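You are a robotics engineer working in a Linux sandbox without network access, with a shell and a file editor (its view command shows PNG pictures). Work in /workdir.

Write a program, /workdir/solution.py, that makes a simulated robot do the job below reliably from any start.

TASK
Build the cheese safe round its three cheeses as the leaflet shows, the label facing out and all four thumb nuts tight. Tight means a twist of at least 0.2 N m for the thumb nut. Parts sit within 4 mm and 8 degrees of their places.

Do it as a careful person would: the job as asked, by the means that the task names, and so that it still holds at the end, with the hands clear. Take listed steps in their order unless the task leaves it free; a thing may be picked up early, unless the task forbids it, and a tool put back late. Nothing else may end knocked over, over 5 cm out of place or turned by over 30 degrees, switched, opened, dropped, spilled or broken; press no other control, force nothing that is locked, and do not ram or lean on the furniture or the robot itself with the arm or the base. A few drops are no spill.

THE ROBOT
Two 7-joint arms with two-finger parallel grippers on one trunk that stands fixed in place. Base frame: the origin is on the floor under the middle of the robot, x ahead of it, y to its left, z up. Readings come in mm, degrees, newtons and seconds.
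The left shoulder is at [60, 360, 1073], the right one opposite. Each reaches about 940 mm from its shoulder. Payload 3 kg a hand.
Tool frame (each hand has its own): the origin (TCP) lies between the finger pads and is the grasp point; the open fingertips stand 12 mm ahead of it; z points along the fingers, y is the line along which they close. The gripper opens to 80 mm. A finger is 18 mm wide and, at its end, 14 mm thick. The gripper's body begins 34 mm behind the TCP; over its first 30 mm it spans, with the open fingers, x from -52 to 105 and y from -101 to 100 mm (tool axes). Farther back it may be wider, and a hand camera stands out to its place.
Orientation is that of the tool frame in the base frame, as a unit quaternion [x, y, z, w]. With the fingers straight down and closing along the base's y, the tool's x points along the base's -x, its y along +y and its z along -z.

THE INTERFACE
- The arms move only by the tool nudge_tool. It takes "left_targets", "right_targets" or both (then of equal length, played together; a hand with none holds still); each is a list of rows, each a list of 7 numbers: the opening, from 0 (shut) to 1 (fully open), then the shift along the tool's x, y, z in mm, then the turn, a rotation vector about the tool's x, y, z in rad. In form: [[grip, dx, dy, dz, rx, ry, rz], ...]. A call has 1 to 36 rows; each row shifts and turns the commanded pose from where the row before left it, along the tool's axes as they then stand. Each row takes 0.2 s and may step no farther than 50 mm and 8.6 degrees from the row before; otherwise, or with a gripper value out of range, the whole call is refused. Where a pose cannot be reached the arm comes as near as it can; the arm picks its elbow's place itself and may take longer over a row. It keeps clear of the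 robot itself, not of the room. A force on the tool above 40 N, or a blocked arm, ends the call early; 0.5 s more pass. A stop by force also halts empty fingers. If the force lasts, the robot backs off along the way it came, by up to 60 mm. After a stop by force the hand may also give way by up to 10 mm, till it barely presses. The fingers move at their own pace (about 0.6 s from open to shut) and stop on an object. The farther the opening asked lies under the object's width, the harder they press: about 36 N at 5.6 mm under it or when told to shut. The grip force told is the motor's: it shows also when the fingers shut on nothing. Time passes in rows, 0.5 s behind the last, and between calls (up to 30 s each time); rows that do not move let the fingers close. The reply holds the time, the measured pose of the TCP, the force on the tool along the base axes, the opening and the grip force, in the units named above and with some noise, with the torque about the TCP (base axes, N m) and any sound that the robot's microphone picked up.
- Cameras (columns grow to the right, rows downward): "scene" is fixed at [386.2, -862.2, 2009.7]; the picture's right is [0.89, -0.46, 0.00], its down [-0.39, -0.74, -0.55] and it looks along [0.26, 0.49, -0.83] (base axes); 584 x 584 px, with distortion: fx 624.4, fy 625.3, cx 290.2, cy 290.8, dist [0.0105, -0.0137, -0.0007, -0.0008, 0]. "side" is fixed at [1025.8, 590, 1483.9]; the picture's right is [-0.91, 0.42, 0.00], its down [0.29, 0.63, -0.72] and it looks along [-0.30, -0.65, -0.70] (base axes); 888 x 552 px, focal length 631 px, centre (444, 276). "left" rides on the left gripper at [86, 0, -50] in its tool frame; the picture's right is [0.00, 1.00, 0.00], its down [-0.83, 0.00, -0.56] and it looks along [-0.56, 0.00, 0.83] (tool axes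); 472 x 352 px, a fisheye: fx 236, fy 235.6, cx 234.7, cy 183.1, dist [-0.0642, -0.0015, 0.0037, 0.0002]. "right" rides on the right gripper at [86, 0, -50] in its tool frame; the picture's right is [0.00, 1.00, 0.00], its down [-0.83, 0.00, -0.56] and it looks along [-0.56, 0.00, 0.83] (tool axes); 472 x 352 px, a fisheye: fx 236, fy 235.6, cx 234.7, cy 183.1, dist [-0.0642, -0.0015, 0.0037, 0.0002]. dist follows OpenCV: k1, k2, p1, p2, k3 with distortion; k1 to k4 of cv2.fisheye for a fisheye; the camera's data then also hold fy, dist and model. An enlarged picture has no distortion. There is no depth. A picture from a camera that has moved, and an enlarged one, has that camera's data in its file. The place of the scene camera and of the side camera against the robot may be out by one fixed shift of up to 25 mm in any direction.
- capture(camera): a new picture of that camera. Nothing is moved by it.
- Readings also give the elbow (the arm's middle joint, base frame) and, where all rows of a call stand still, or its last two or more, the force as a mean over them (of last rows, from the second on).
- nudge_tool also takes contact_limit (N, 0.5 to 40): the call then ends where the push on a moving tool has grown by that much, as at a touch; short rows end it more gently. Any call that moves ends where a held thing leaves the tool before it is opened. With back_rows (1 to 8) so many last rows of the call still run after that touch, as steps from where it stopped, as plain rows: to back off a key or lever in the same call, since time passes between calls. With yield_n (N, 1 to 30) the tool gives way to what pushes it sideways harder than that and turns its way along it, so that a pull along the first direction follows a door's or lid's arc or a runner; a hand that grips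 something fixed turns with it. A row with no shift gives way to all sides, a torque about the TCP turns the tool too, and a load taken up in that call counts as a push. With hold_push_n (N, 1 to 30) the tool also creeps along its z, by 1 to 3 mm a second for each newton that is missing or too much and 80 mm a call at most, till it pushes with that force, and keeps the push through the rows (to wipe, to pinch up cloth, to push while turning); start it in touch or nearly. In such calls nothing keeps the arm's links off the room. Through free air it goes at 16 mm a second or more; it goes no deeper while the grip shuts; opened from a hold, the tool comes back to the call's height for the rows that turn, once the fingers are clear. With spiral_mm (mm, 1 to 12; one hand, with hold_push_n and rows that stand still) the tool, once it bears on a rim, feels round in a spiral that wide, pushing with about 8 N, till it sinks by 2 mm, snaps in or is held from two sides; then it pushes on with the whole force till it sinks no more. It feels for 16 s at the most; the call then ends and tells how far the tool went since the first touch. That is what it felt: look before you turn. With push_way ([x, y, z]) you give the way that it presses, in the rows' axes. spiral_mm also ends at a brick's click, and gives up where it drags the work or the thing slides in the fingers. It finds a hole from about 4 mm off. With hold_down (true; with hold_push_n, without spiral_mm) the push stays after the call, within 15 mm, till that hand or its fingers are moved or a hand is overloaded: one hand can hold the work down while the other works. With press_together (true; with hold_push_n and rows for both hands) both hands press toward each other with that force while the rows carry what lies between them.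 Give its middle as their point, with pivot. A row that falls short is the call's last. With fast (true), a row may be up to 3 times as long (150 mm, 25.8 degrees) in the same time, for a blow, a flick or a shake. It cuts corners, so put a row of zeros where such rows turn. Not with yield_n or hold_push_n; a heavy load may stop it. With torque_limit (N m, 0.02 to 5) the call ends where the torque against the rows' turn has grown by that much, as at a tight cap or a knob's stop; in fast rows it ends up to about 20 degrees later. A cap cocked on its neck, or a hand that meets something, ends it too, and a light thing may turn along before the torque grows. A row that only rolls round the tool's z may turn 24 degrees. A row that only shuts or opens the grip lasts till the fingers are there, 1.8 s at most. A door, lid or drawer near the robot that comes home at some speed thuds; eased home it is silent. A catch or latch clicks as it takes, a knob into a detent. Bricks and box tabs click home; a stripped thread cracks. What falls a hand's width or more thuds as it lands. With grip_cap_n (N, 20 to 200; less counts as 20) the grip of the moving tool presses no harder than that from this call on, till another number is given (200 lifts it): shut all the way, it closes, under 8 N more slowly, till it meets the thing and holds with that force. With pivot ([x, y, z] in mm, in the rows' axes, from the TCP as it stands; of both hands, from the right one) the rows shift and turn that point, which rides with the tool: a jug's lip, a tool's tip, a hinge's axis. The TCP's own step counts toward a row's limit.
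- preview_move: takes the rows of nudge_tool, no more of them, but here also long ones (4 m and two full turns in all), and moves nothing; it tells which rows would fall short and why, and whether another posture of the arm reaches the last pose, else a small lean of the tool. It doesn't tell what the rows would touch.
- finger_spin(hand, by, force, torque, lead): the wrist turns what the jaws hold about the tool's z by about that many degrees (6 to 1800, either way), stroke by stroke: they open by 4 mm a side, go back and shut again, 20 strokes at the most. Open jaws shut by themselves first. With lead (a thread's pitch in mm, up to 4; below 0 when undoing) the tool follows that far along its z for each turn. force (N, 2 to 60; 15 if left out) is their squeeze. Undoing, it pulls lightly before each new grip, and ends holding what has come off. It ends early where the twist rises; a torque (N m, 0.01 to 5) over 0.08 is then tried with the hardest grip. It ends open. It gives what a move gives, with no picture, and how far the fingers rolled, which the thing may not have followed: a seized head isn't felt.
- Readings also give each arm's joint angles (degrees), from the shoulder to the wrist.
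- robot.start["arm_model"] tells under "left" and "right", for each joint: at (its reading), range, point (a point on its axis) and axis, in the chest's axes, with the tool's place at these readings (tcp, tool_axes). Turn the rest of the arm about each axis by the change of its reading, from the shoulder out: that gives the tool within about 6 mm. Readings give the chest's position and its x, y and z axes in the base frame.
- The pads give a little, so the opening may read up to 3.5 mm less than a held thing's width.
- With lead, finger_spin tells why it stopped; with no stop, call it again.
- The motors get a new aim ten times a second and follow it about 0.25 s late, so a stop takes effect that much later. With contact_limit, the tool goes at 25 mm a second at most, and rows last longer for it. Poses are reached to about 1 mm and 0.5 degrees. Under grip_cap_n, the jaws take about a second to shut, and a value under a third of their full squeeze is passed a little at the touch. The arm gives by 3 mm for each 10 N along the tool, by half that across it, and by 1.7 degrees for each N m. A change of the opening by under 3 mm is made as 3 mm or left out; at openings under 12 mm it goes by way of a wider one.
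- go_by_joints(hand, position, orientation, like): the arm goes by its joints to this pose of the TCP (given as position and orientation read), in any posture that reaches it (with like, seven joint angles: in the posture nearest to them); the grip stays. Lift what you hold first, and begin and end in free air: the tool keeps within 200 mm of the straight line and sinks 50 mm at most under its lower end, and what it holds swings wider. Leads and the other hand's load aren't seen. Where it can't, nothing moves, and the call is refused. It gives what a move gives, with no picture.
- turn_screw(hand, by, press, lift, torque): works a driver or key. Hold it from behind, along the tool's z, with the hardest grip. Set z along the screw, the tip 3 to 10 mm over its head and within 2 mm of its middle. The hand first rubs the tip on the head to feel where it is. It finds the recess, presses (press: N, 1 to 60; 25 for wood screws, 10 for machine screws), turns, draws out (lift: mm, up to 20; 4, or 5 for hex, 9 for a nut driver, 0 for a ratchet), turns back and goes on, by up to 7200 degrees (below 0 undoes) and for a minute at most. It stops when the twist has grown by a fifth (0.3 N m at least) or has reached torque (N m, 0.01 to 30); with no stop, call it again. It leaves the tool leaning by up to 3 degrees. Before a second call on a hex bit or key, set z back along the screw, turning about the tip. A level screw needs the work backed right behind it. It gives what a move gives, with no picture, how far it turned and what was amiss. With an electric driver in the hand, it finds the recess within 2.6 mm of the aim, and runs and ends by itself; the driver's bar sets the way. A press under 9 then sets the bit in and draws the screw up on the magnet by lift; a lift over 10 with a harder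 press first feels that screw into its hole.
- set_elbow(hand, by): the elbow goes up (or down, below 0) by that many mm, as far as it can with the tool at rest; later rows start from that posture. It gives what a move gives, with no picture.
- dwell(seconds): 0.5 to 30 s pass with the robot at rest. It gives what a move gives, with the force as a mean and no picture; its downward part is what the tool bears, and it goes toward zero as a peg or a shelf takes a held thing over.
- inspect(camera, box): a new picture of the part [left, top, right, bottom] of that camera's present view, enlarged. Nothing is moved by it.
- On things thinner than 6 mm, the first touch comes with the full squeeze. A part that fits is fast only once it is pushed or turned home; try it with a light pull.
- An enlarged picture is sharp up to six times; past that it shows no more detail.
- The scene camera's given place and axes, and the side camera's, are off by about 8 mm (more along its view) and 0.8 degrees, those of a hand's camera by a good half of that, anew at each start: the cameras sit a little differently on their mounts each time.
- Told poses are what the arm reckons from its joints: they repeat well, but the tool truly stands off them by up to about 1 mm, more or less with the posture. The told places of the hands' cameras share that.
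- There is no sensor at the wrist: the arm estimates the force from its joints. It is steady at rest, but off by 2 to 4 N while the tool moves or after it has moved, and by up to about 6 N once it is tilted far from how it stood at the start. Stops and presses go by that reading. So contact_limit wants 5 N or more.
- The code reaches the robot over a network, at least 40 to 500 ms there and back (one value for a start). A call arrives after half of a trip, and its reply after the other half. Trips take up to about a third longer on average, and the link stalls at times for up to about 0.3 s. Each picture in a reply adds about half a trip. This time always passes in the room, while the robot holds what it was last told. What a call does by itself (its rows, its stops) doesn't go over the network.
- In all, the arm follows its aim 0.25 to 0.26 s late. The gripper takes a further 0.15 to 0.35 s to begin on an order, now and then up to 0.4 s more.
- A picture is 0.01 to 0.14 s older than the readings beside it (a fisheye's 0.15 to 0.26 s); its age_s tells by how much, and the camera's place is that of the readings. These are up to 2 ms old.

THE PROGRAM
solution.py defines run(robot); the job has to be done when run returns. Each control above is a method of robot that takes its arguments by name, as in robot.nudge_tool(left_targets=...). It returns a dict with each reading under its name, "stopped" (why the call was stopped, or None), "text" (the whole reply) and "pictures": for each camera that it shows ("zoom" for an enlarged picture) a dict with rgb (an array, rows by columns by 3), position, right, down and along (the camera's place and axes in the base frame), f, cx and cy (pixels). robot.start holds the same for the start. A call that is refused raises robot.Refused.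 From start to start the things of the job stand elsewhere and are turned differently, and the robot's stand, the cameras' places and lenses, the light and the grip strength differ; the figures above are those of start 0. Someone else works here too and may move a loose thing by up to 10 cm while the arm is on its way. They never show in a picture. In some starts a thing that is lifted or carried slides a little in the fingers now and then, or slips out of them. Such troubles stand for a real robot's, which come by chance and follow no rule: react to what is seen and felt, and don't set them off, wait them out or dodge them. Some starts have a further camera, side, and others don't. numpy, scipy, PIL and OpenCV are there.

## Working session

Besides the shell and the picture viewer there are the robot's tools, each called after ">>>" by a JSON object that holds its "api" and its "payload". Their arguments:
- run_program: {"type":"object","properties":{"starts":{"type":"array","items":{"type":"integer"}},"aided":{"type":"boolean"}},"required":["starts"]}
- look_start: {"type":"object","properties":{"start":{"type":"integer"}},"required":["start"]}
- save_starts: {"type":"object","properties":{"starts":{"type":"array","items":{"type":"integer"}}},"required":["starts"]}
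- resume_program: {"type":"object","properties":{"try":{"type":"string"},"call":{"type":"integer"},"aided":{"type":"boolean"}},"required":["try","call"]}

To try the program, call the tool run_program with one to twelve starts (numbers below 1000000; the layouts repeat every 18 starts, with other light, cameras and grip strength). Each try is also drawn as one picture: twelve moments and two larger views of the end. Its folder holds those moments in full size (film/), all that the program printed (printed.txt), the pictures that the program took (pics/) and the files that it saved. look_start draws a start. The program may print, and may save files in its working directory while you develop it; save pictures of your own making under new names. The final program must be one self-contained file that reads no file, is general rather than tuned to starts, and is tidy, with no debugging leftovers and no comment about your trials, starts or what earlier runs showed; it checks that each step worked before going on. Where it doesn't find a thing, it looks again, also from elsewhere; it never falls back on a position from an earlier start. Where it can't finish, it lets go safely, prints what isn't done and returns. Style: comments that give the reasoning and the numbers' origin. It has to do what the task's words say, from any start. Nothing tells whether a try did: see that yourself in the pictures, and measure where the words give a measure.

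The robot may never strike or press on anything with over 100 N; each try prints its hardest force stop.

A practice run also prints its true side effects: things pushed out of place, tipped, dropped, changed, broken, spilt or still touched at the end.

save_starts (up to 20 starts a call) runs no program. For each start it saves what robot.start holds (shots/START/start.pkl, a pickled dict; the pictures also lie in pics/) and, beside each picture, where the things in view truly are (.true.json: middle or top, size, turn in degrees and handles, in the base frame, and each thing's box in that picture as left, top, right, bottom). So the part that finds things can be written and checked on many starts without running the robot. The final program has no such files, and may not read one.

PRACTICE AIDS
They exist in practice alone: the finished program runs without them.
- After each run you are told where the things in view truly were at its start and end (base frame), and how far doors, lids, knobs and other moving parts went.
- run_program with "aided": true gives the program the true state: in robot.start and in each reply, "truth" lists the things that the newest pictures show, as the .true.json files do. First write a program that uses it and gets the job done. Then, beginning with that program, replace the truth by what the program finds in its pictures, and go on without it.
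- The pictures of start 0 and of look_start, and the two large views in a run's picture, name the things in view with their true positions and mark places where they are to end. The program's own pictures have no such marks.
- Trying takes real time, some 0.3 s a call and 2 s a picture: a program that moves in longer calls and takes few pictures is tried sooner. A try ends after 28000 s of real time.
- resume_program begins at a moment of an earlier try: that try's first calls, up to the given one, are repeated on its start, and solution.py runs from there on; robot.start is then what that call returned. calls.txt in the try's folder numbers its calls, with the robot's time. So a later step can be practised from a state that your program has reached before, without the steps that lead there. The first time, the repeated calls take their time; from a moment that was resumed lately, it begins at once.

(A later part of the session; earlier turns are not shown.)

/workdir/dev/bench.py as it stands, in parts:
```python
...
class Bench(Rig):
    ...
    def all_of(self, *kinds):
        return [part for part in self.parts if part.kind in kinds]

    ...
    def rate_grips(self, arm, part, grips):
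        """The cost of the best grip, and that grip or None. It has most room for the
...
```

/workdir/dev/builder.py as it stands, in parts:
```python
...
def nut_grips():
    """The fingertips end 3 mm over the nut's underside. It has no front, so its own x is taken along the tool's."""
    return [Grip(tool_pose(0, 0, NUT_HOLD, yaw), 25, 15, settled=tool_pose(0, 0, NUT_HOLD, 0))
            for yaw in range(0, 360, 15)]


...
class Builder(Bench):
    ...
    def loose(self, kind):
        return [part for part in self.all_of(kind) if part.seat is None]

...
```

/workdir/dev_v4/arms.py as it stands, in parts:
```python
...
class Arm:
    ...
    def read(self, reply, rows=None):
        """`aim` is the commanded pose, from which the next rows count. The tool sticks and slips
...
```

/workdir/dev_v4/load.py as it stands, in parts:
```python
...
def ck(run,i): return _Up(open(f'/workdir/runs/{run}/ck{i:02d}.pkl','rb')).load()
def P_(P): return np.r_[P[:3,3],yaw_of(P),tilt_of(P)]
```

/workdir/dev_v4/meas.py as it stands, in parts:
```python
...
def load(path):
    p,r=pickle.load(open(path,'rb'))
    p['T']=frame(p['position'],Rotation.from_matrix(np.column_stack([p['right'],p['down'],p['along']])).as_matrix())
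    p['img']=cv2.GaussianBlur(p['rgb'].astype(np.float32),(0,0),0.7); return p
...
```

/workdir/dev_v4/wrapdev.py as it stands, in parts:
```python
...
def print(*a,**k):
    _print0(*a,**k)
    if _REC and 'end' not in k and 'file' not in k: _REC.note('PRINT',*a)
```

```bash
cd /workdir; cat dev/arms.py dev/routes.py
```

```text
# ----------------------------------------------------------------------------
# The arms
# ----------------------------------------------------------------------------

class Mishap(Exception):
    """Something did not go as planned; the step looks again and starts over."""


def tool_pose(x, y, z, yaw, tilt=0.0, lean=0.0):
    """Fingers down with the camera's side heading to `yaw`, then tilted about
    the tool's y and leaned about its x. These six numbers are a 'stance'."""
    return placed(x, y, z, yaw) @ turn("x", 180) @ turn("y", tilt) @ turn("x", lean)


class Arm:
    def __init__(self, name, start):
        self.name, self.side = name, 1 if name == "left" else -1
        self.shoulder = np.array([60.0, 360.0 * self.side, 1073.0])
        # Out of the other arm's way, and 600 mm from the shoulder: at about 520 the upper arm stands upright,
        # where the first and third joints lose their hold on each other.
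        self.rest = tool_pose(640, 470, 1020, 180) if name == "left" else tool_pose(630, -540, 1020, 180)
        self.held = self.grip = None
        self.bound_for, self.misses = self.rest, []     # its latest goal, and those after which something went wrong
        self.opening = 80.0         # as asked; `width` is as measured
        self.read(start)
        self.camera = Camera(name, start["pictures"][name], self.pose)

    def read(self, reply, rows=None):
        """`aim` is the commanded pose, from which the next rows count. The tool sticks and slips
        about it by 0.4 mm at random, so after rows that ran through, a reading corrects it only in part."""
        axes = Rotation.from_quat(reply[self.name + "_orientation"]).as_matrix()
        self.pose = frame(reply[self.name + "_position"], axes)
        self.width = reply[self.name + "_gripper_width"]
        self.squeeze = reply[self.name + "_grip_force"]
        self.force = np.array(reply[self.name + "_contact_force"])
        self.moment = np.array(reply[self.name + "_moment"])
        self.joints = reply[self.name + "_joint angles"]
        if rows is None:
            self.aim = self.pose
        else:
            for row in rows:
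                self.aim = self.aim @ from_step(np.array(row[1:]))
            self.aim = between(self.aim, self.pose, 0.6 if np.abs(self.force).max() < 4 else 0.0)

    @property
    def span(self):
        """How far apart the fingers are, or are about to be."""
        return self.grip.width if self.held else self.opening

    def pinches(self, grip):
        """Is something of the grip's width between the fingers? The pads give by up to 3.5 mm."""
        return grip.width - 4.5 < self.width < grip.width + 2.5 and self.squeeze > 2

    def easy_yaw(self, place):
        """The middle of the 310 degrees that the wrist can turn through there."""
        x, y = np.moveaxis(np.asarray(place)[..., :2] - self.shoulder[:2], -1, 0)
        return 180 + np.degrees(np.arctan2(y, x)) - 45 * self.side

    def twist(self, pose):
        return wrap(yaw_of(pose) - self.easy_yaw(pose[:3, 3]))

    def stance(self, pose):
        _, pitch, roll = Rotation.from_matrix(pose[:3, :3]).as_euler("ZYX", degrees=True)
        return np.r_[pose[:3, 3], self.easy_yaw(pose[:3, 3]) + self.twist(pose), -pitch, wrap(roll - 180)]

    def spare_reach(self, places, fingers=-UP):
        """From the arm model: the wrist's middle lies 207 mm behind the TCP and
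        88 mm aside, and stays within 719 mm of the shoulder."""
        wrist = places - 207 * fingers - self.shoulder
        return 719 - np.hypot((wrist * fingers).sum(-1), np.linalg.norm(np.cross(wrist, fingers), axis=-1) - 88)

    def reaches(self, pose, spare=8.0):
        return self.spare_reach(pose[:3, 3], pose[:3, 2]) >= spare and abs(self.twist(pose)) < 145

    def bend(self, places, fingers):
        """By how many degrees the fingers stay steeper than the forearm, with the elbow upright; a turn to the side
        counts for a third. In line with the forearm, the wrist flips over. From the arm model: the upper arm is
        327 long, the forearm 393, and its axis dips 12 degrees more than its chord."""
        outward = (places - self.shoulder) * (1, 1, 0)
        outward /= np.linalg.norm(outward, axis=-1, keepdims=True)
        ahead, aside = (fingers * outward).sum(-1), np.cross(fingers, outward)[..., 2]
        span = np.clip(719 - self.spare_reach(places, fingers), 300, 719)
        drop = self.shoulder[2] - places[..., 2] + 207 * fingers[..., 2] + 88 * ahead
        dip = np.arcsin(drop / span) + np.arccos((span ** 2 + 393 ** 2 - 327 ** 2) / (2 * 393 * span)) + np.radians(12)
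        return np.degrees(-ahead * np.sin(dip) - fingers[..., 2] * np.cos(dip) + np.abs(aside) / 3)

    def want_of_bend(self, pose):
        return max(25 - self.bend(pose[:3, 3], pose[:3, 2]), 0)

    def misses_at(self, pose):
        return sum(distance < 25 and angle < 20 for distance, angle in (gap(pose, miss) for miss in self.misses))

    def is_at_ease(self, pose):
        """Neither nearly stretched nor near the upright."""
        return self.reaches(pose, 15) and np.linalg.norm((pose[:3, 3] - self.shoulder)[:2]) > 575

    def within_reach(self, pose, spare=4.0):
        """The pose, drawn level towards the shoulder as far as need be."""
        inward = (self.shoulder - pose[:3, 3]) * (1, 1, 0)
        poses = (frame(share * inward) @ pose for share in np.arange(0, 0.6, 0.004))
        return next((p for p in poses if self.spare_reach(p[:3, 3], p[:3, 2]) >= spare), pose)

    def climb(self, pose, height):
        """Poses from this one up to a height, straight up as far as the arm is long enough."""
        rise = max(height - pose[2, 3], 0)
        return [pose] + [self.within_reach(shift(z=z) @ pose) for z in np.linspace(0, rise, int(rise / 44 + 1.99))[1:]]

    def route(self, poses, step, degrees=8.0):
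        """Poses through the given ones, no more than a step apart. With a tilted hand, yaw and lean add up."""
        route, stance = [poses[0]], self.stance(poses[0])
        for pose in poses[1:]:
            way = self.stance(pose) - stance
            angle = np.hypot(abs(way[3]) + abs(way[5]), way[4])
            count = int(np.ceil(max(np.linalg.norm(way[:3]) / step, angle / degrees, 1e-6)))
            route += [tool_pose(*(stance + way * (i + 1) / count)) for i in range(count)]
            stance = stance + way
        return route

    def rows(self, poses, step, degrees=8.0):
        return self.rows_along(self.route([self.aim, *poses], step, degrees))

    def rows_along(self, route):
        return [[self.opening / 80, *map(float, to_step(inverse(a) @ b))] for a, b in zip(route, route[1:])]

    def still(self, count):
        return [[self.opening / 80] + [0.0] * 6] * count

    def roll(self, degrees, step=23.9):
        """Rows that only roll about the fingers, clockwise from above; they may be 24 degrees long."""
        count = max(1, int(np.ceil(abs(degrees) / step)))
        return [[self.opening / 80] + [0.0] * 5 + [float(np.radians(degrees / count))]] * count


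class Rig:
    """Moves and pictures; keeps the arms' readings up to date."""

    def __init__(self, robot):
        self.robot = robot
        self.left, self.right = self.arms = Arm("left", robot.start), Arm("right", robot.start)

    def play(self, rows, **options):
        """Play {arm: rows} together. Returns why they were stopped, if they were."""
        count = max(map(len, rows.values()))
        for first in range(0, count, 36):
            now = {arm: (own + arm.still(count - len(own)))[first:first + 36] for arm, own in rows.items()}
            try:
                reply = self.robot.nudge_tool(**{arm.name + "_targets": own for arm, own in now.items()}, **options)
            except self.robot.Refused as refusal:
                raise Mishap(f"a move was refused ({refusal})") from refusal
            stopped = reply["stopped"] or next((key for key in reply if "out of reach" in key), None)
            for arm, own in now.items():
                arm.read(reply, None if stopped else own)
            if stopped:
                return stopped
        return None

    def move(self, routes, step=45.0, settle=0):
        """Move {arm: poses} through free air, a load at 150 mm/s at most; `settle` still rows let the arms come to rest."""
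        stopped = self.play({arm: arm.rows(poses, min(step, 30) if arm.held else step) + arm.still(settle)
                             for arm, poses in routes.items()})
        if stopped:
            raise Mishap(stopped)
        for arm, poses in routes.items():
            if arm.held and not arm.pinches(arm.grip):
                raise Mishap(f"the {arm.held.kind} has left the fingers")
            distance, angle = gap(arm.pose, poses[-1])
            if distance > 6 or angle > 3:
                raise Mishap(f"the {arm.name} arm ended {distance:.0f} mm and {angle:.0f} degrees off its aim")

    def can_follow(self, arm, poses):
        route = arm.route([arm.aim, *poses], 45)
        route = [route[i] for i in np.linspace(0, len(route) - 1, min(len(route), 36)).astype(int)]
        reply = self.robot.preview_move(**{arm.name + "_targets": arm.rows_along(route)})
        return arm.name + " hand would fall short" not in reply

    def go_by_joints(self, arm, goals, posture):
        """To the first of these poses that the robot doesn't refuse."""
        for goal in goals:
            with suppress(self.robot.Refused):
                return arm.read(self.robot.go_by_joints(
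                    hand=arm.name, position=goal[:3, 3].tolist(), like=posture,
                    orientation=Rotation.from_matrix(goal[:3, :3]).as_quat().tolist()))
        print(f"The {arm.name} arm keeps its posture.")

    def picture(self, arm):
        picture = self.robot.capture(camera=arm.name)["pictures"][arm.name]
        return View(picture, arm.camera, arm.width)

    def enlarged(self, arm, points, margin=6.0):
        """An enlarged picture round these points and `margin` mm more, or None if they are out of view."""
        lens = arm.camera.lens
        seen = apply(inverse(arm.pose @ arm.camera.mount), points)
        seen = seen[seen[:, 2] > np.cos(np.radians(52)) * np.linalg.norm(seen, axis=1)]
        if not len(seen):
            return None
        pixels = to_pixels(lens, seen)
        border = margin * lens["f"] / np.linalg.norm(seen, axis=1)[:, None]
        low, high = (pixels - border).min(0), (pixels + border).max(0)
        # Six times is the most that shows more detail: a box of 472 / 6 pixels.
        half = np.maximum((high - low) / 2, 39)
        size = np.array([472, 352])
        box = np.r_[np.maximum((low + high) / 2 - half, 0), np.minimum((low + high) / 2 + half, size)]
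        if (box[2:] - box[:2]).min() < 20:
            return None
        picture = self.robot.inspect(camera=arm.name, box=[int(b) for b in box])["pictures"]["zoom"]
        return View(picture, arm.camera, arm.width)


# ----------------------------------------------------------------------------
# Routes for sliding and for carrying
# ----------------------------------------------------------------------------

ROOM = ((200, -1100), (1300, 900))      # more than the hands can reach


def hand_and_load(opening, held=None):
    return np.vstack([hand_skin(opening)] + ([apply(held.pose, held.shape.skin)] if held else []))


def clearance(tool, opening, cloud, held=None):
    """How near the hand, and what it holds, come to the cloud's points (up to 25 mm)."""
    least = nearest_box(apply(inverse(tool), cloud), hand_boxes(opening), 25.0)
    if held:
        least = nearest_box(apply(inverse(tool @ held.pose), cloud), held.shape.bulk, least)
    return least


def table_clearance(tool, opening, held=None):
    return nearest_box(apply(tool, hand_and_load(opening, held)), TABLE_BLOCK, 25.0)


def is_clear(arm, poses, cloud):
    return all(clearance(pose, arm.span, cloud, arm.held) > 12 and table_clearance(pose, arm.span, arm.held) > 4
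               for pose in arm.route(poses, 12))


def room_map(things, area):
    """A function that tells how far points are, seen from above, from the things and from the area's border."""
    low, high = np.array(area)
    free = np.pad(np.ones((high - low) // 2, np.uint8), 1)

    def cells(points):
        index = ((points[..., :2] - low) / 2 + 1).astype(int).clip(0, np.array(free.shape) - 1)
        return index[..., 0], index[..., 1]

    free[cells(things)] = 0
    distances = 2 * cv2.distanceTransform(free, cv2.DIST_L2, 5)
    return lambda points: distances[cells(points)]


def ticks_through(place, low, high):
    """Lattice lines 10 mm apart, in x and in y, that cover an area and cross at the place; and its index among them."""
    before = np.maximum(np.ceil((place[:2] - low) / 10), 0).astype(int)
    return [np.arange(p - 10 * n, max(p, end) + 10, 10) for p, n, end in zip(place, before, high)], tuple(before)


def cheapest_route(where, toll, first, goal_cost):
    """Search a lattice of three dimensions, in which a step costs its length by `where` times
    the toll. Returns `where` along the way from the node `first` to the best goal, or None."""
    number = np.arange(toll.size).reshape(toll.shape)
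    nodes, links = np.argwhere(np.isfinite(toll)), []
    for move in lattice((-1, -1, -1), (1, 1, 1), 1)[:13].astype(int):   # the other 13 are their opposites
        inner = nodes[((nodes + move >= 0) & (nodes + move < toll.shape)).all(1)]
        a, b = tuple(inner.T), tuple((inner + move).T)
        cost = np.linalg.norm(where[a] - where[b], axis=1) * (toll[a] + toll[b]) / 2
        links.append(np.column_stack([number[a], number[b], cost])[np.isfinite(cost)])
    links = np.vstack(links)
    graph = coo_matrix((links[:, 2], links[:, :2].T.astype(int)), shape=(toll.size,) * 2)
    cost, before = dijkstra(graph, directed=False, indices=number[first], return_predecessors=True)
    cost += goal_cost.ravel()
    route = [cost.argmin()]
    while before[route[-1]] >= 0:
        route.append(before[route[-1]])
    return where.reshape(toll.size, -1)[route[::-1]] if np.isfinite(cost.min()) else None


def slide_planner(part, cloud, overhang, turns, goal_cost):
    """A function that, given an arm and its grip on a flat part, returns the part's moves on the cheapest way to a good
    goal, each counted from where it is now; or None. goal_cost takes a function that carries a point of the part to all
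    poses of the lattice, and their yaws. The part may jut out over the table's front edge. A degree counts as 2 mm."""
    start, half = part.footprint()
    (xs, ys), first = ticks_through(part.middle, np.add(TABLE_AREA[0], 40), TABLE_AREA[1])
    first += (np.abs(turns).argmin(),)
    x, y, yaws = np.meshgrid(xs, ys, yaw_of(start) + turns, indexing="ij")
    cos, sin = np.cos(np.radians(yaws)), np.sin(np.radians(yaws))

    def carried(point):
        u, v, w = apply(inverse(start) @ part.pose, point)
        return np.stack([x + cos * u - sin * v, y + sin * u + cos * v, np.full(x.shape, TABLE + w)], -1)

    def room_for(points, pose, above, area):
        room = room_map(cloud[cloud[:, 2] > above], area)
        return np.min([room(carried(point)) for point in apply(pose, points)], 0)

    outline = np.vstack([along_edges(rectangle(*half, 0), 12)[0], lattice((*-half, 0), (*half, 0), 300)])
    own_room = room_for(outline, inverse(part.pose) @ start, 0, np.subtract(TABLE_AREA, [(overhang, 0), (0, 0)]))
    # It may have come to rest against something, so for its first 30 mm it may brush along that.
    leaving = np.hypot(x - start[0, 3], y - start[1, 3]) + 2 * np.abs(turns) < 31
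    own_room, goal_costs = np.where(leaving, own_room.clip(3.1), own_room), goal_cost(carried, yaws)

    def plan(arm, grip):
        tool, span = part.pose @ grip.pose, grip.opening / 2 + 14
        fingers = lattice((-9, -span, 0), (9, span, 0), 200)
        body = np.vstack([lattice((-35, -104, -34), (35, 104, -34), 35), lattice((-52, 0, -40), (110, 0, -40), 27),
                          lattice((0, -104, -150), (0, 104, -150), 35)])
        room = np.min([own_room, room_for(fingers, grip.pose, tool[2, 3] - 15, TABLE_AREA),
                       room_for(body, grip.pose, apply(tool, body)[:, 2].min() - 6, ROOM) - 14], 0)
        places = carried(grip.pose[:3, 3])
        pointing = carried(apply(grip.pose, UP)) - places
        twist = arm.easy_yaw(tool[:3, 3]) + arm.twist(tool) + turns - arm.easy_yaw(places)
        in_reach = (arm.spare_reach(places, pointing) > 6) & (arm.bend(places, pointing) > 0) & (np.abs(twist) < 145)
        toll = np.where(in_reach & (room > 3), 1 + 150 / room.clip(3) ** 2, np.inf)
        toll[first] = 1
        route = cheapest_route(np.stack([x, y, 2 * yaws], -1), toll, first, np.where(room > 6, goal_costs, np.inf))
        return None if route is None else [placed(*node[:2], TABLE, node[2] / 2) @ inverse(start) for node in route]

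    return plan


def least_heights(body, xs, ys, stages, cloud):
    """How high the TCP has to be at each place and in each stage of its turn for the body's
    points to pass 4 mm over the table, and 8 mm over or 15 mm beside all that stands on it."""
    low = np.array([xs[0], ys[0]]) - 350
    grid = np.stack(np.meshgrid(np.arange(low[0], xs[-1] + 350, 5), np.arange(low[1], ys[-1] + 350, 5),
                                indexing="ij"), -1)
    skyline = (TABLE + 4) * ((grid > TABLE_BLOCK[0, 0, :2]) & (grid < TABLE_BLOCK[0, 1, :2])).all(-1)
    cells = np.rint((cloud[:, :2] - low) / 5).astype(int).clip(0, np.array(skyline.shape) - 1)
    np.maximum.at(skyline, tuple(cells.T), cloud[:, 2] + 8)
    skyline = cv2.dilate(skyline, cv2.getStructuringElement(cv2.MORPH_ELLIPSE, (7, 7)))
    width = skyline.shape[1]
    nodes = (70 + 2 * np.arange(len(xs)))[:, None, None] * width + (70 + 2 * np.arange(len(ys)))[:, None]
    heights = []
    for angles in stages:
        points = apply(tool_pose(0, 0, 0, *angles), body)
        points = points[np.argsort(points[:, 2])]
        offsets, lowest = np.unique(np.rint(points[:, :2] / 5).astype(int) @ (width, 1), return_index=True)
        heights.append((skyline.ravel()[nodes + offsets] - points[lowest, 2]).max(-1))
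    return np.stack(heights, -1)


def carry_route(arm, goal, cloud):
    """Poses that keep the load low, over bare table and away from its edge, so that a slip does least harm."""
    part, start, end = arm.held, arm.stance(arm.aim), arm.stance(goal)
    stages = np.linspace(start[3:], end[3:], int(np.linalg.norm(end[3:] - start[3:]) / 7.9) + 2)
    (xs, ys), first = ticks_through(start, np.minimum(start, end)[:2] - 120, np.maximum(start, end)[:2] + 120)
    floor = min(start[2], end[2])
    x, y, stage = np.meshgrid(xs, ys, np.arange(len(stages)), indexing="ij")
    z = np.maximum(least_heights(hand_and_load(arm.span, part), xs, ys, stages, cloud), floor)
    places, tools = np.stack([x, y, z], -1), [tool_pose(0, 0, 0, *angles) for angles in stages]
    load = places + [apply(tool @ part.pose, part.shape.middle) for tool in tools]
    spare = np.stack([arm.spare_reach(places[:, :, i], tool[:3, 2]) for i, tool in enumerate(tools)], -1)
    # A falling part can hit what is within its own size. It rolls by 100 mm or so: from 110 to 190 mm
    # inside the edge, it stays both on the table and within reach.
    size = np.linalg.norm(part.shape.high)
    toll = (1 + (z - floor) / 20 + 3 * (1 - room_map(cloud, ROOM)(load) / size).clip(0)
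            + (np.abs(load[..., 0] - TABLE_AREA[0][0] - 150) - 40).clip(0) / 20
            + 30 * ((spare < 8) | (np.abs(stages[:, 0] - arm.easy_yaw(places)) > 150)))
    goal_cost = np.full(toll.shape, np.inf)
    goal_cost[np.abs(xs - end[0]).argmin(), np.abs(ys - end[1]).argmin(), -1] = 0
    route = cheapest_route(np.concatenate([places, 8.0 * stage[..., None]], -1), toll, (*first, 0), goal_cost)
    route[-1, :2] = end[:2]
    # It rises early: dropped right beside an obstacle, a tall part would topple onto it.
    way = np.r_[0, np.linalg.norm(np.diff(route[:, :2], axis=0), axis=1).cumsum()]
    ahead = way - way[:, None]
    route[:, 2] = np.where((ahead > -21) & (ahead < 21 + 0.6 * part.shape.high[2]), route[:, 2], 0).max(1)
    route[[0, -1], 2] = np.maximum(route[[0, -1], 2], (start[2], end[2]))
    return [tool_pose(*node[:3], *stages[round(node[3] / 8)]) for node in [*route[:-1:2], route[-1]]] + [goal]
```

```bash
cd /workdir; cat dev/load.py dev/wrapdev.py dev/build.py dev/ed.py; ls runs/019_start30 | head -50; cat /tmp/td.py
```

```text
# offline loader: exec all sources + devtools, and load checkpoints
import sys,pickle,io
D='/workdir/dev/'
for f in 'geo shapes vision finder arms routes bench builder devtools'.split(): exec(compile(open(D+f+'.py').read(),D+f+'.py','exec'))
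class _Up(pickle.Unpickler):
    def persistent_load(s,i):
        return None if i=='robot' else TOPPLED[i[6:]] if i[:6]=='topld:' else SHAPES.get(i[6:],SHAPES['nut']) if i[:6]=='shape:' else globals()[i[6:]]
def ck(run,i): return _Up(open(f'/workdir/runs/{run}/ck{i:02d}.pkl','rb')).load()
def P_(P): return np.r_[P[:3,3],yaw_of(P),tilt_of(P)]
import os as _os
np.set_printoptions(suppress=True,precision=2,linewidth=200)
_REC=None
def _e(a,b): return to_step(inverse(a)@b)*[1,1,1,57.3,57.3,57.3]
def _p(P): return np.r_[P[:3,3],yaw_of(P),tilt_of(P)]
def _overlay(view,parts,others):
    im=view.rgb.clip(0,255).astype('u1').copy()
    for t in traces_of([view],parts,others,0.6):
        good=t.weight*(np.abs(t.linearise()[0])<np.maximum(.5*t.scale,.7))>.3
        for q,g in zip(t.pixels,good): cv2.circle(im,(int(q[0]*16),int(q[1]*16)),9,(0,255,255) if g else (255,0,255),-1,cv2.LINE_AA,4)
    return im
_fit0=fit
def fit(views,freedoms,others=(),*a,**k):
    before={p:p.pose for p in freedoms}
    r=_fit0(views,freedoms,others,*a,**k)
    if _REC and not _QUIET and 'widths' not in k and not (len(views)==1 and a==() and k.get('reach')==0):
        for p in freedoms: _REC.note('  fit',p.kind,p.hand or '','sup %.2f'%r[p],'d',_e(before[p],p.pose),'at',to_step(inverse(before[p]@inverse(before[p]))@p.pose@turn('x',180))*[1,1,1,57.3,57.3,57.3] if p.hand else _p(p.pose))
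        if views and _REC.n>_SURVEYED[0]:
            ims=[cv2.resize(_overlay(v,list(freedoms),list(dict.fromkeys([*others,*freedoms]))),(472,472)) for v in views]
            _os.makedirs('ov',exist_ok=True); cv2.imwrite(f'ov/{_REC.n:04d}_{list(freedoms)[0].kind.split()[0]}.jpg',np.hstack(ims)[...,::-1],[1,88])
    return r
_SURVEYED=[0]; _QUIET=[]
_mo0=make_out
def make_out(guess,views,others,cargo):
    _QUIET.append(1)
    try: part,sup=_mo0(guess,views,others,cargo)
    finally: _QUIET.pop()
    close=views[0].lens.get('model')!='fisheye' if views else False
    if _REC:
        _REC.note('  make_out','close' if close else 'wide',part.kind,'sup %.2f'%sup,'middle',part.middle,'yaw %.0f tilt %.0f'%(yaw_of(part.pose),tilt_of(part.pose)),'up',part.pose[2,:3])
        if close:
            ims=[cv2.resize(_overlay(v,[part],others),(472,472)) for v in views]
            _os.makedirs('ov',exist_ok=True); cv2.imwrite(f'ov/{_REC.n:04d}_found_{part.kind.split()[0]}.jpg',np.hstack(ims)[...,::-1],[1,88])
    return part,sup
_held0=fit_held
def fit_held(view,part,sigma,others):
    p0=part.pose; r=_held0(view,part,sigma,others)
    if _REC:
        _REC.note('  hold',part.kind,'sup %.2f'%r,'d(tool)',_e(np.eye(4),part.pose@inverse(p0)),'at',_e(np.eye(4),part.pose@turn('x',180)))
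        _os.makedirs('ov',exist_ok=True); cv2.imwrite(f'ov/{_REC.n:04d}_hold_{part.kind.split()[0]}.jpg',cv2.resize(_overlay(view,[part],others),(472,472))[...,::-1],[1,88])
    return r
_mp0,_ms0,_ls0=EndFace.measured_pose,EndFace.moved_since,label_side
_ei0=EndFace.__init__
def _ei(s,view,panel): _ei0(s,view,panel); s.dev=view,panel
def _mp(s):
    r=_mp0(s); view,panel=s.dev
    _REC.note('  endface foot',s.foot(),None if r is None else _e(np.eye(4),r@inverse(s.pose)),'at',None if r is None else _e(np.eye(4),r@inverse(panel.pose@inverse(s.pose)@inverse(rail_grip(panel,np.sign(r[0,0])).pose))))
    return r
def _ms(s,e):
    r=_ms0(s,e); _REC.note('  moved %.2f'%r); return r
EndFace.__init__,EndFace.measured_pose,EndFace.moved_since=_ei,_mp,_ms
def label_side(view,panel):
    r=_ls0(view,panel); pose=view.seen_pose(panel); side=np.sign(inverse(pose)[1,3])
    red=lambda xs: view.colours(to_pixels(view.lens,apply(pose,[(x,3*side,RAIL+z) for x in xs for z in(4,7,10)]))[None])[0,:,0].mean()
    _REC.note('  label',r,'seen side',side,'ratio %.2f'%(red(range(-24,25,3))/red((-46,-42,-38,38,42,46)))); return r
_play0=Rig.play
_CAP=[1750]
def _play(s,rows,**o):
    if s.robot.clock>_CAP[0]: _CAP[0]=1e9; raise Failure('dev time cap')
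    r=_play0(s,rows,**o)
    _REC.note('play',*[f'{a.name[0]}{len(q)} {a.stance(a.pose)} w{a.width} g{s.robot.last.get(a.name+"_grip_force")} F{a.force} M{np.array(s.robot.last[a.name+"_moment"])}' for a,q in rows.items()],o or '',s.robot.last.get('heard') or '')
    return r
Rig.play=_play
class _Pk(_pickle.Pickler):
    def persistent_id(s,o):
        if isinstance(o,Recorder): return 'robot'
        if isinstance(o,Shape):
            for k,v in SHAPES.items():
                if v is o: return 'shape:'+k
            for k,v in TOPPLED.items():
                if v is o: return 'topld:'+k
        if isinstance(o,type) and globals().get(o.__name__) is o: return 'class:'+o.__name__
class _Up(_pickle.Unpickler):
    def persistent_load(s,i):
        return _REC if i=='robot' else SHAPES[i[6:]] if i[:6]=='shape:' else TOPPLED[i[6:]] if i[:6]=='topld:' else globals()[i[6:]]
def run(robot):
    global _REC
    robot=_REC=Recorder(robot); first=0
    if RESUME:
        import io,base64
        first,n0,blob=RESUME; b=_Up(io.BytesIO(base64.b64decode(blob))).load(); robot.n=n0
        if 'left_position' in robot.start:
            for a in b.arms: a.read(robot.start)
    else: b=Builder(robot)
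    steps=b.steps(); import re
    S=int((re.findall(r'start(\d+)$',_os.getcwd())or[-1])[0]); skip=globals().get('SKIPS',{}).get(S,SKIP if not ONLY or S in ONLY else [])
    try:
        for i,(name,step) in enumerate(steps):
            if i<first or name in skip: continue
            if i>=STOP: break
            with open(f'ck{i:02d}.pkl','wb') as f: _Pk(f).dump(b); _pickle.dump(robot.n,f)
            robot.note('=====',i,name); t=robot.clock
            _SURVEYED[0]=10**9 if i==0 else 0
            b.carry_out(step)
            print(i,name,'%.0f'%(robot.clock-t),end='; ')
        with open(f'ck{i if i>=STOP else i+1:02d}.pkl','wb') as f: _Pk(f).dump(b); _pickle.dump(robot.n,f)
        if EXTRA: EXTRA(b,S)
        if STOP>50: b.stand_down(); print('DONE %.0f'%robot.clock)
    except Exception as e:
        robot.note('EXC',_traceback.format_exc()); print('\nFAILED',name,repr(e))
        b.stand_down()
_print0=print
def print(*a,**k):
    _print0(*a,**k)
    if _REC and 'end' not in k and 'file' not in k: _REC.note('PRINT',*a)
#!/usr/bin/env python3
"""build.py [final] [stop=N] [resume=RUN:step] [skip=a,b] [extra=file]"""
import sys,pickle,base64,pickletools,io
D='/workdir/dev/'; A=dict((a.split('=',1)+[''])[:2] for a in sys.argv[1:])
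src=''.join(open(D+f+'.py').read() for f in 'geo shapes vision finder arms routes bench builder'.split())
if 'final' not in A:
    res='None'
    if 'resume' in A:
        run,i=A['resume'].split(':'); raw=open(f'/workdir/runs/{run}/ck{int(i):02d}.pkl','rb').read()
        f=io.BytesIO(raw)
        for op,_,_ in pickletools.genops(f): pass
        n=pickle.load(f); res=repr((int(i),n,base64.b64encode(raw).decode())); print('resume at call',n)
    src+=open(D+'rec.py').read()+open(D+'wrapdev.py').read()
    src+=f"RESUME={res}\nSTOP={A.get('stop',99)}\nSKIP={A.get('skip','').split(',')}\nONLY=[{A.get('only','')}]\nEXTRA=None\n"
    if 'extra' in A: src+=open(D+A['extra']).read()
open('/workdir/solution.py','w').write(src); compile(src,'solution.py','exec')
def sub(path, pairs):
    path='/workdir/dev/'+path; s=open(path).read()
    for a,b in pairs:
        assert s.count(a)==1,(path,a,s.count(a))
        s=s.replace(a,b)
    open(path,'w').write(s)
def cut(path,a,b,new):
    path='/workdir/dev/'+path; s=open(path).read(); i=s.index(a); j=s.index(b,i) if b else len(s)
    open(path,'w').write(s[:i]+new+s[j:])
calls.txt
ck00.pkl
ck01.pkl
ck02.pkl
ck03.pkl
ck04.pkl
ck05.pkl
ck06.pkl
ck07.pkl
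ck08.pkl
ck09.pkl
ck10.pkl
ck11.pkl
ck12.pkl
ck13.pkl
ck14.pkl
ck15.pkl
ck16.pkl
ck17.pkl
ck18.pkl
ck19.pkl
ck20.pkl
film
film.png
log.txt
ov
pics
printed.txt
record.pkl
solution.py
exec(open('/tmp/tf2.py').read().split("if __name__")[0])
from collections import Counter
def top(b,part,extra=(),name='/tmp/a.png',marks=()):
    S=1.3; im=np.full((int(500*S),int(1300*S),3),255,np.uint8)
    px=lambda p:(int((550-p[1])*S),int((1000-p[0])*S))
    cv2.line(im,px((550,550)),px((550,-750)),(0,0,0))
    for p in b.in_room():
        for q in apply(p.pose,p.shape.skin): cv2.circle(im,px(q),1,(0,0,255) if p is part else (90,90,90),-1)
    for pose in extra:
        for q in apply(pose,part.shape.skin)[::3]: cv2.circle(im,px(q),1,(0,160,0),-1)
    for q in marks: cv2.circle(im,px(q),4,(255,0,0),-1)
    cv2.imwrite(name,im)
def setup(i):
    b,part,W,CL,others,best=case(i)
    c=np.mean([apply(v.tool,(-50,0,0)) for v in W],0)[:2]; part.pose=placed(*c,800,0)
    g=next(likely_places(part,W,(c-170,c+170),others,[]),None)
    f,s=make_out(g,CL,others,[]) if CL else (g,-1)
    part.shape,part.pose=f.shape,oriented(f,part.pose,CL or W)
    return b,part
if sys.argv[0].endswith('td.py'):
  for i in map(int,sys.argv[1:]):
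    b,part=setup(i); print('==',i,P_(part.pose),P_(b.base.pose))
    obst,props=b.surroundings(part); goal=edge_goal(part,props); print('props',len(props),goal.__name__)
    plan=slide_planner(part,obst,75,np.arange(-180,181,10),goal); marks=[]
    for grips in pressing_grips(part):
        for arm in b.arms:
            h=handy(arm,part,grips); g=b.best_grip(arm,part,h); m=g and plan(arm,g)
            if h: print(arm.name,(part.pose@grips[0].pose)[:3,3].round(),'handy',len(h),'grip',g and round(g.drawback),'moves',m and len(m))
            if g: marks.append((part.pose@g.pose)[:3,3])
    try: arm,grip,moves=b.plan_drag(part,goal); ex=[moves[-1]@part.pose]
    except Failure as e: print(e); ex=[]
    top(b,part,ex,marks=marks)
```

```bash
cd /workdir; cat dev/x5.py dev/mkx.sh dev/lg
```

```text
# ---- dev: drop injection
import re as _re
_S=int((_re.findall(r'start(\d+)$',_os.getcwd())or[-1])[0]); _RNG=np.random.default_rng(_S)
_CH=['goat cheese','ashed cheese','washed cheese']; _PA=['long panel','short panel','labelled panel']; _NU=[f'nut {i}' for i in (1,2,3,4)]; _PO=[f'post {i}' for i in (1,2,3,4)]
# plan: ({kind: which of them (in order of first taking) are dropped}, skipped steps)
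PLANS={'pa':({'panel':(0,2)},['roof']+_NU),'pb':({'panel':(1,3)},['roof']+_NU),
       'cheese':({'cheese':(0,1,2),'post':(0,3)},_PA+['roof']+_NU),
       'nut':({'nut':(0,1,2,3),'roof':(),'rack':(0,)},_PA),
       'short':({},[]),'lean':({},['roof']+_NU),'lean2':({},['roof']+_NU),'base':({'panel':(1,)},[]),
       'drag':({'post':(1,2),'panel':(0,)},['roof']+_NU)}
exec(INJECT_SRC)
SKIPS={s:PLANS[k][1] for s,k in INJECT.items()}
_DROP=PLANS[INJECT[_S]][0] if _S in INJECT else {}; _DONE=set(); _SEEN={}; _HAND={}
_play1=Rig.play
def _inject(s,rows,**o):
    for arm,own in rows.items():
        p=arm.held
        if not p or o: continue
        k=p.kind.split()[-1]; seen=_SEEN.setdefault(k,[])
        if id(p) not in seen: seen.append(id(p)); _HAND[id(p)]='left' if arm.name=='left' and _RNG.random()<(.5 if k=='panel' else .3) else 'right'
        if seen.index(id(p)) in _DROP.get(k,()) and id(p) not in _DONE and len(own)>=8 and not isinstance(arm.grip,Makeshift) and arm.name in(_HAND[id(p)],'right'):
            _DONE.add(id(p)); i=max(int(len(own)*(_RNG.uniform(.3,.95) if arm.name=='left' else _RNG.uniform(.15,.6))),2)
            _REC.note('INJECT',p.kind,arm.name,i,len(own))
            _play1(s,{a:q[:i] for a,q in rows.items() if q[:i]})
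            if k!='rack':
                cloud=s.cloud(); st=arm.stance(arm.aim); ang={'panel':14,'post':20}.get(k,70); opts=[]
                for up in (0,15,30,50):
                    for sg in _RNG.permutation([1,-1]):
                        t=raised(arm.aim,up)@turn('x' if k=='panel' else 'y',sg*ang)
                        if clearance(t,arm.span+16,cloud,p)>8 and table_clearance(t,arm.span+16,p)>(22 if k in('panel','post') else 5) and arm.reaches(t,15) and (arm.want_of_bend(t)<12 or k=='panel'): opts.append((up,t))
                if opts: _play1(s,{arm:arm.rows([raised(arm.aim,opts[0][0]),opts[0][1]],20)})
            arm.opening=min(arm.width+20,80); _play1(s,{arm:arm.still(3)})
            return 'the held thing left the tool (injected)'
    return _play1(s,rows,**o)
Rig.play=_inject
if INJECT.get(_S) in('lean','lean2'):
    _cp0=Builder.check_panel_hold
    def _cp(s):
        arm=s.right; p=arm.held; w=len([q for q in s.built() if q.kind in PANELS]); sg=({0:1,1:1,2:-1} if INJECT[_S]=='lean' else {0:-1,2:1,3:0}).get(w)
        if sg is not None and w not in _DONE:
            _DONE.add(w); inward=s.base.place-s.pose_of(p)[:3,3]; way=np.sign(arm.aim[:3,1]@inward)
            _REC.note('INJECT lean',p.kind,sg)
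            _play1(s,{arm:arm.rows([arm.aim@turn('x',4*sg*way)],20)}); arm.opening=30.; _play1(s,{arm:arm.still(3)})
            raise Mishap('the held thing left the tool (injected)')
        return _cp0(s)
    Builder.check_panel_hold=_cp
if INJECT.get(_S)=='base':
    _co0=Builder.carry_out
    def _co(s,step):
        n=len(s.built())
        if n in(2,8,11,13) and n not in _DONE:
            _DONE.add(n); _REC.note('INJECT base belief',_p(s.base.pose)); s.base.pose=shift(25,-20)@s.base.pose@turn('z',5); s.follow(s.base)
            s.lost.append(s.top_board()); s.find_lost(); _REC.note('INJECT base found',_p(s.base.pose))
        _co0(s,step)
    Builder.carry_out=_co
if INJECT.get(_S) in('nut','base','short'):
    def _sn(s,rod):
        arm=s.right; nut=next((n for n in s.loose('nut') if s.is_on_rod(n,rod)),None)
        if nut is None or not (arm.held or s.take(arm,nut,nut_grips())): nut=s.start_nut(rod)
        s.leave(arm); s.stroke(nut,22.); s.let_go(arm); nut.seat=inverse(s.base.pose)@nut.pose
    Builder.set_nut=_sn
if INJECT.get(_S)=='drag':
    def _pull(s,part,d):
        aim=part.middle[:2]+d
        try: s.drag(part,lambda carried,yaws:20*(np.linalg.norm(carried(part.shape.middle)[...,:2]-aim,axis=-1)-8).clip(0))
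        except Failure as e: print('DRAGTEST',e)
        _REC.note('DRAGGED',part.kind,'aim',aim,'got',part.middle)
    _pr0,_fb0=Builder.park_roof,Builder.fetch_base; _ONCE=set()
    def _pr(s):
        if 'roof' not in _ONCE: _ONCE.add('roof'); _pull(s,s.all_of('roof')[0],(-35,-20))
        _pr0(s)
    def _fb(s):
        if 'base' not in _ONCE: _ONCE.add('base'); _pull(s,s.base,(-15,-40))
        _fb0(s)
    Builder.park_roof,Builder.fetch_base=_pr,_fb
#!/bin/bash
# mkx.sh "{32:'post',...}"
cd /workdir/dev; (echo "INJECT_SRC='''INJECT=$1'''"; cat x5.py) > x5g.py; python3 build.py extra=x5g.py
#!/bin/bash
# lg RUN from to [width]
awk "/===== $2 /{p=1} /===== $3 /{p=0} p" /workdir/runs/$1/log.txt | grep '^\[' | sed 's/{.contact_limit.: \([0-9]*\).0}/CL\1/; s/stopped nudge_tool.*as was asked.*/STOP/; s/ M\[[^]]*\]//g; s/  */ /g' | cut -c1-${4:-150}
```

```bash
cd /workdir; grep -n "=====\|PRINT" runs/019_start30/log.txt | cut -c1-170; cat > /tmp/n30.py <<'E'
exec(open('/workdir/dev/load.py').read())
np.set_printoptions(suppress=True,precision=1,linewidth=200)
for i in (13,14,15,16,17):
    b=ck('019_start30',i)
    print(i,[P_(n.pose)[:3] for n in b.all_of('nut')],[ (p.kind,P_(p.pose)) for p in b.loose('short panel')+b.loose('long panel')+b.loose('labelled panel')])
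    for n in b.all_of('nut'):
        print('   ',n.place,[(a.name,round(b.rate_grips(a,n,nut_grips())[0],1)) for a in b.arms])
E
python3 /tmp/n30.py
```

```text
1:[0 0] ===== 0 look round
22:[18 27] ===== 1 clear the roof out of the way
38:[32 70] ===== 2 bring the base within reach
46:[38 86] PRINT Starting the step again: stopped in row 4 (right hand): the force on the tool passed its limit at 40 N (the readings are from after the stop); the comman
51:[41 94] ===== 3 rack
74:[62 130] ===== 4 slide the base to the work place
85:[72 149] ===== 5 goat cheese
100:[86 175] ===== 6 ashed cheese
116:[100 200] ===== 7 washed cheese
131:[114 230] ===== 8 post 1
164:[147 304] ===== 9 post 2
198:[180 372] ===== 10 post 3
229:[211 441] ===== 11 post 4
263:[244 509] ===== 12 long panel
302:[287 597] ===== 13 short panel
322:[310 645] PRINT Starting the step again: stopped in row 6 (right hand): the held thing left the tool; the commanded pose is now the measured one.
399:[399 873] PRINT Starting the step again: left hand out of reach, approached as far as the arm can.
403:[401 877] PRINT Starting the step again: stopped in row 2 (left hand): the force on the tool passed its limit at 47 N (the readings are from after the stop) (hand on 
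461:[474 1052] ===== 14 short panel
499:[515 1132] ===== 15 labelled panel
551:[566 1221] ===== 16 roof
570:[584 1260] ===== 17 nut 1
589:[603 1299] ===== 18 nut 2
608:[622 1340] ===== 19 nut 3
611:[624 1346] PRINT Starting the step again: the nut isn't where it was.
624:[650 1410] PRINT Starting the step again: the right arm finds no way.
658:[687 1493] ===== 20 nut 4
676:[689 1500] PRINT 
13 [array([658.1,  46.6, 739.9]), array([614.1,  -9.7, 740. ]), array([661.8,   0.9, 739.8]), array([620. , 128.8, 739.8])] [('short panel', array([787.5, 114.3, 747.5,   2.2,   0.1])), ('short panel', array([785.6, 166.3, 747.5,   2.2,   0.1])), ('labelled panel', array([789.4,  62.3, 747.4,   2.2,   0.1]))]
    [658.1  46.6 739.9] [('left', inf), ('right', inf)]
    [614.1  -9.7 740. ] [('left', np.float64(2.5)), ('right', np.float64(2.1))]
    [661.8   0.9 739.8] [('left', np.float64(4.9)), ('right', np.float64(3.5))]
    [620.  128.8 739.8] [('left', np.float64(2.0)), ('right', np.float64(2.4))]
14 [array([658.1,  46.6, 739.9]), array([ 620.3, -105.1,  747.9]), array([ 719.9, -279.4,  740.1]), array([ 618.3, -194.9,  747.8])] [('short panel', array([787.5, 114.3, 747.5,   2.2,   0.1])), ('labelled panel', array([789.4,  62.3, 747.4,   2.2,   0.1]))]
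    [658.1  46.6 739.9] [('left', inf), ('right', inf)]
    [ 620.3 -105.1  747.9] [('left', np.float64(13.1)), ('right', np.float64(13.1))]
    [ 719.9 -279.4  740.1] [('left', inf), ('right', np.float64(5.6))]
    [ 618.3 -194.9  747.8] [('left', np.float64(13.0)), ('right', np.float64(13.0))]
15 [array([658.1,  46.6, 739.9]), array([ 620.3, -105.1,  747.9]), array([ 719.9, -279.4,  740.1]), array([ 618.3, -194.9,  747.8])] [('labelled panel', array([789.4,  62.3, 747.4,   2.2,   0.1]))]
    [658.1  46.6 739.9] [('left', inf), ('right', inf)]
    [ 620.3 -105.1  747.9] [('left', np.float64(13.1)), ('right', np.float64(13.1))]
    [ 719.9 -279.4  740.1] [('left', inf), ('right', np.float64(6.2))]
    [ 618.3 -194.9  747.8] [('left', np.float64(13.0)), ('right', np.float64(13.0))]
16 [array([658.1,  46.6, 739.9]), array([ 620.3, -105.1,  747.9]), array([ 719.9, -279.4,  740.1]), array([ 618.3, -194.9,  747.8])] []
    [658.1  46.6 739.9] [('left', np.float64(2.2)), ('right', np.float64(2.0))]
    [ 620.3 -105.1  747.9] [('left', np.float64(13.1)), ('right', np.float64(13.1))]
    [ 719.9 -279.4  740.1] [('left', inf), ('right', np.float64(5.7))]
    [ 618.3 -194.9  747.8] [('left', np.float64(13.0)), ('right', np.float64(13.0))]
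17 [array([658.1,  46.6, 739.9]), array([ 620.3, -105.1,  747.9]), array([ 719.9, -279.4,  740.1]), array([ 618.3, -194.9,  747.8])] []
    [658.1  46.6 739.9] [('left', np.float64(2.2)), ('right', np.float64(2.0))]
    [ 620.3 -105.1  747.9] [('left', np.float64(13.1)), ('right', np.float64(13.1))]
    [ 719.9 -279.4  740.1] [('left', inf), ('right', inf)]
    [ 618.3 -194.9  747.8] [('left', np.float64(13.0)), ('right', np.float64(13.0))]
```

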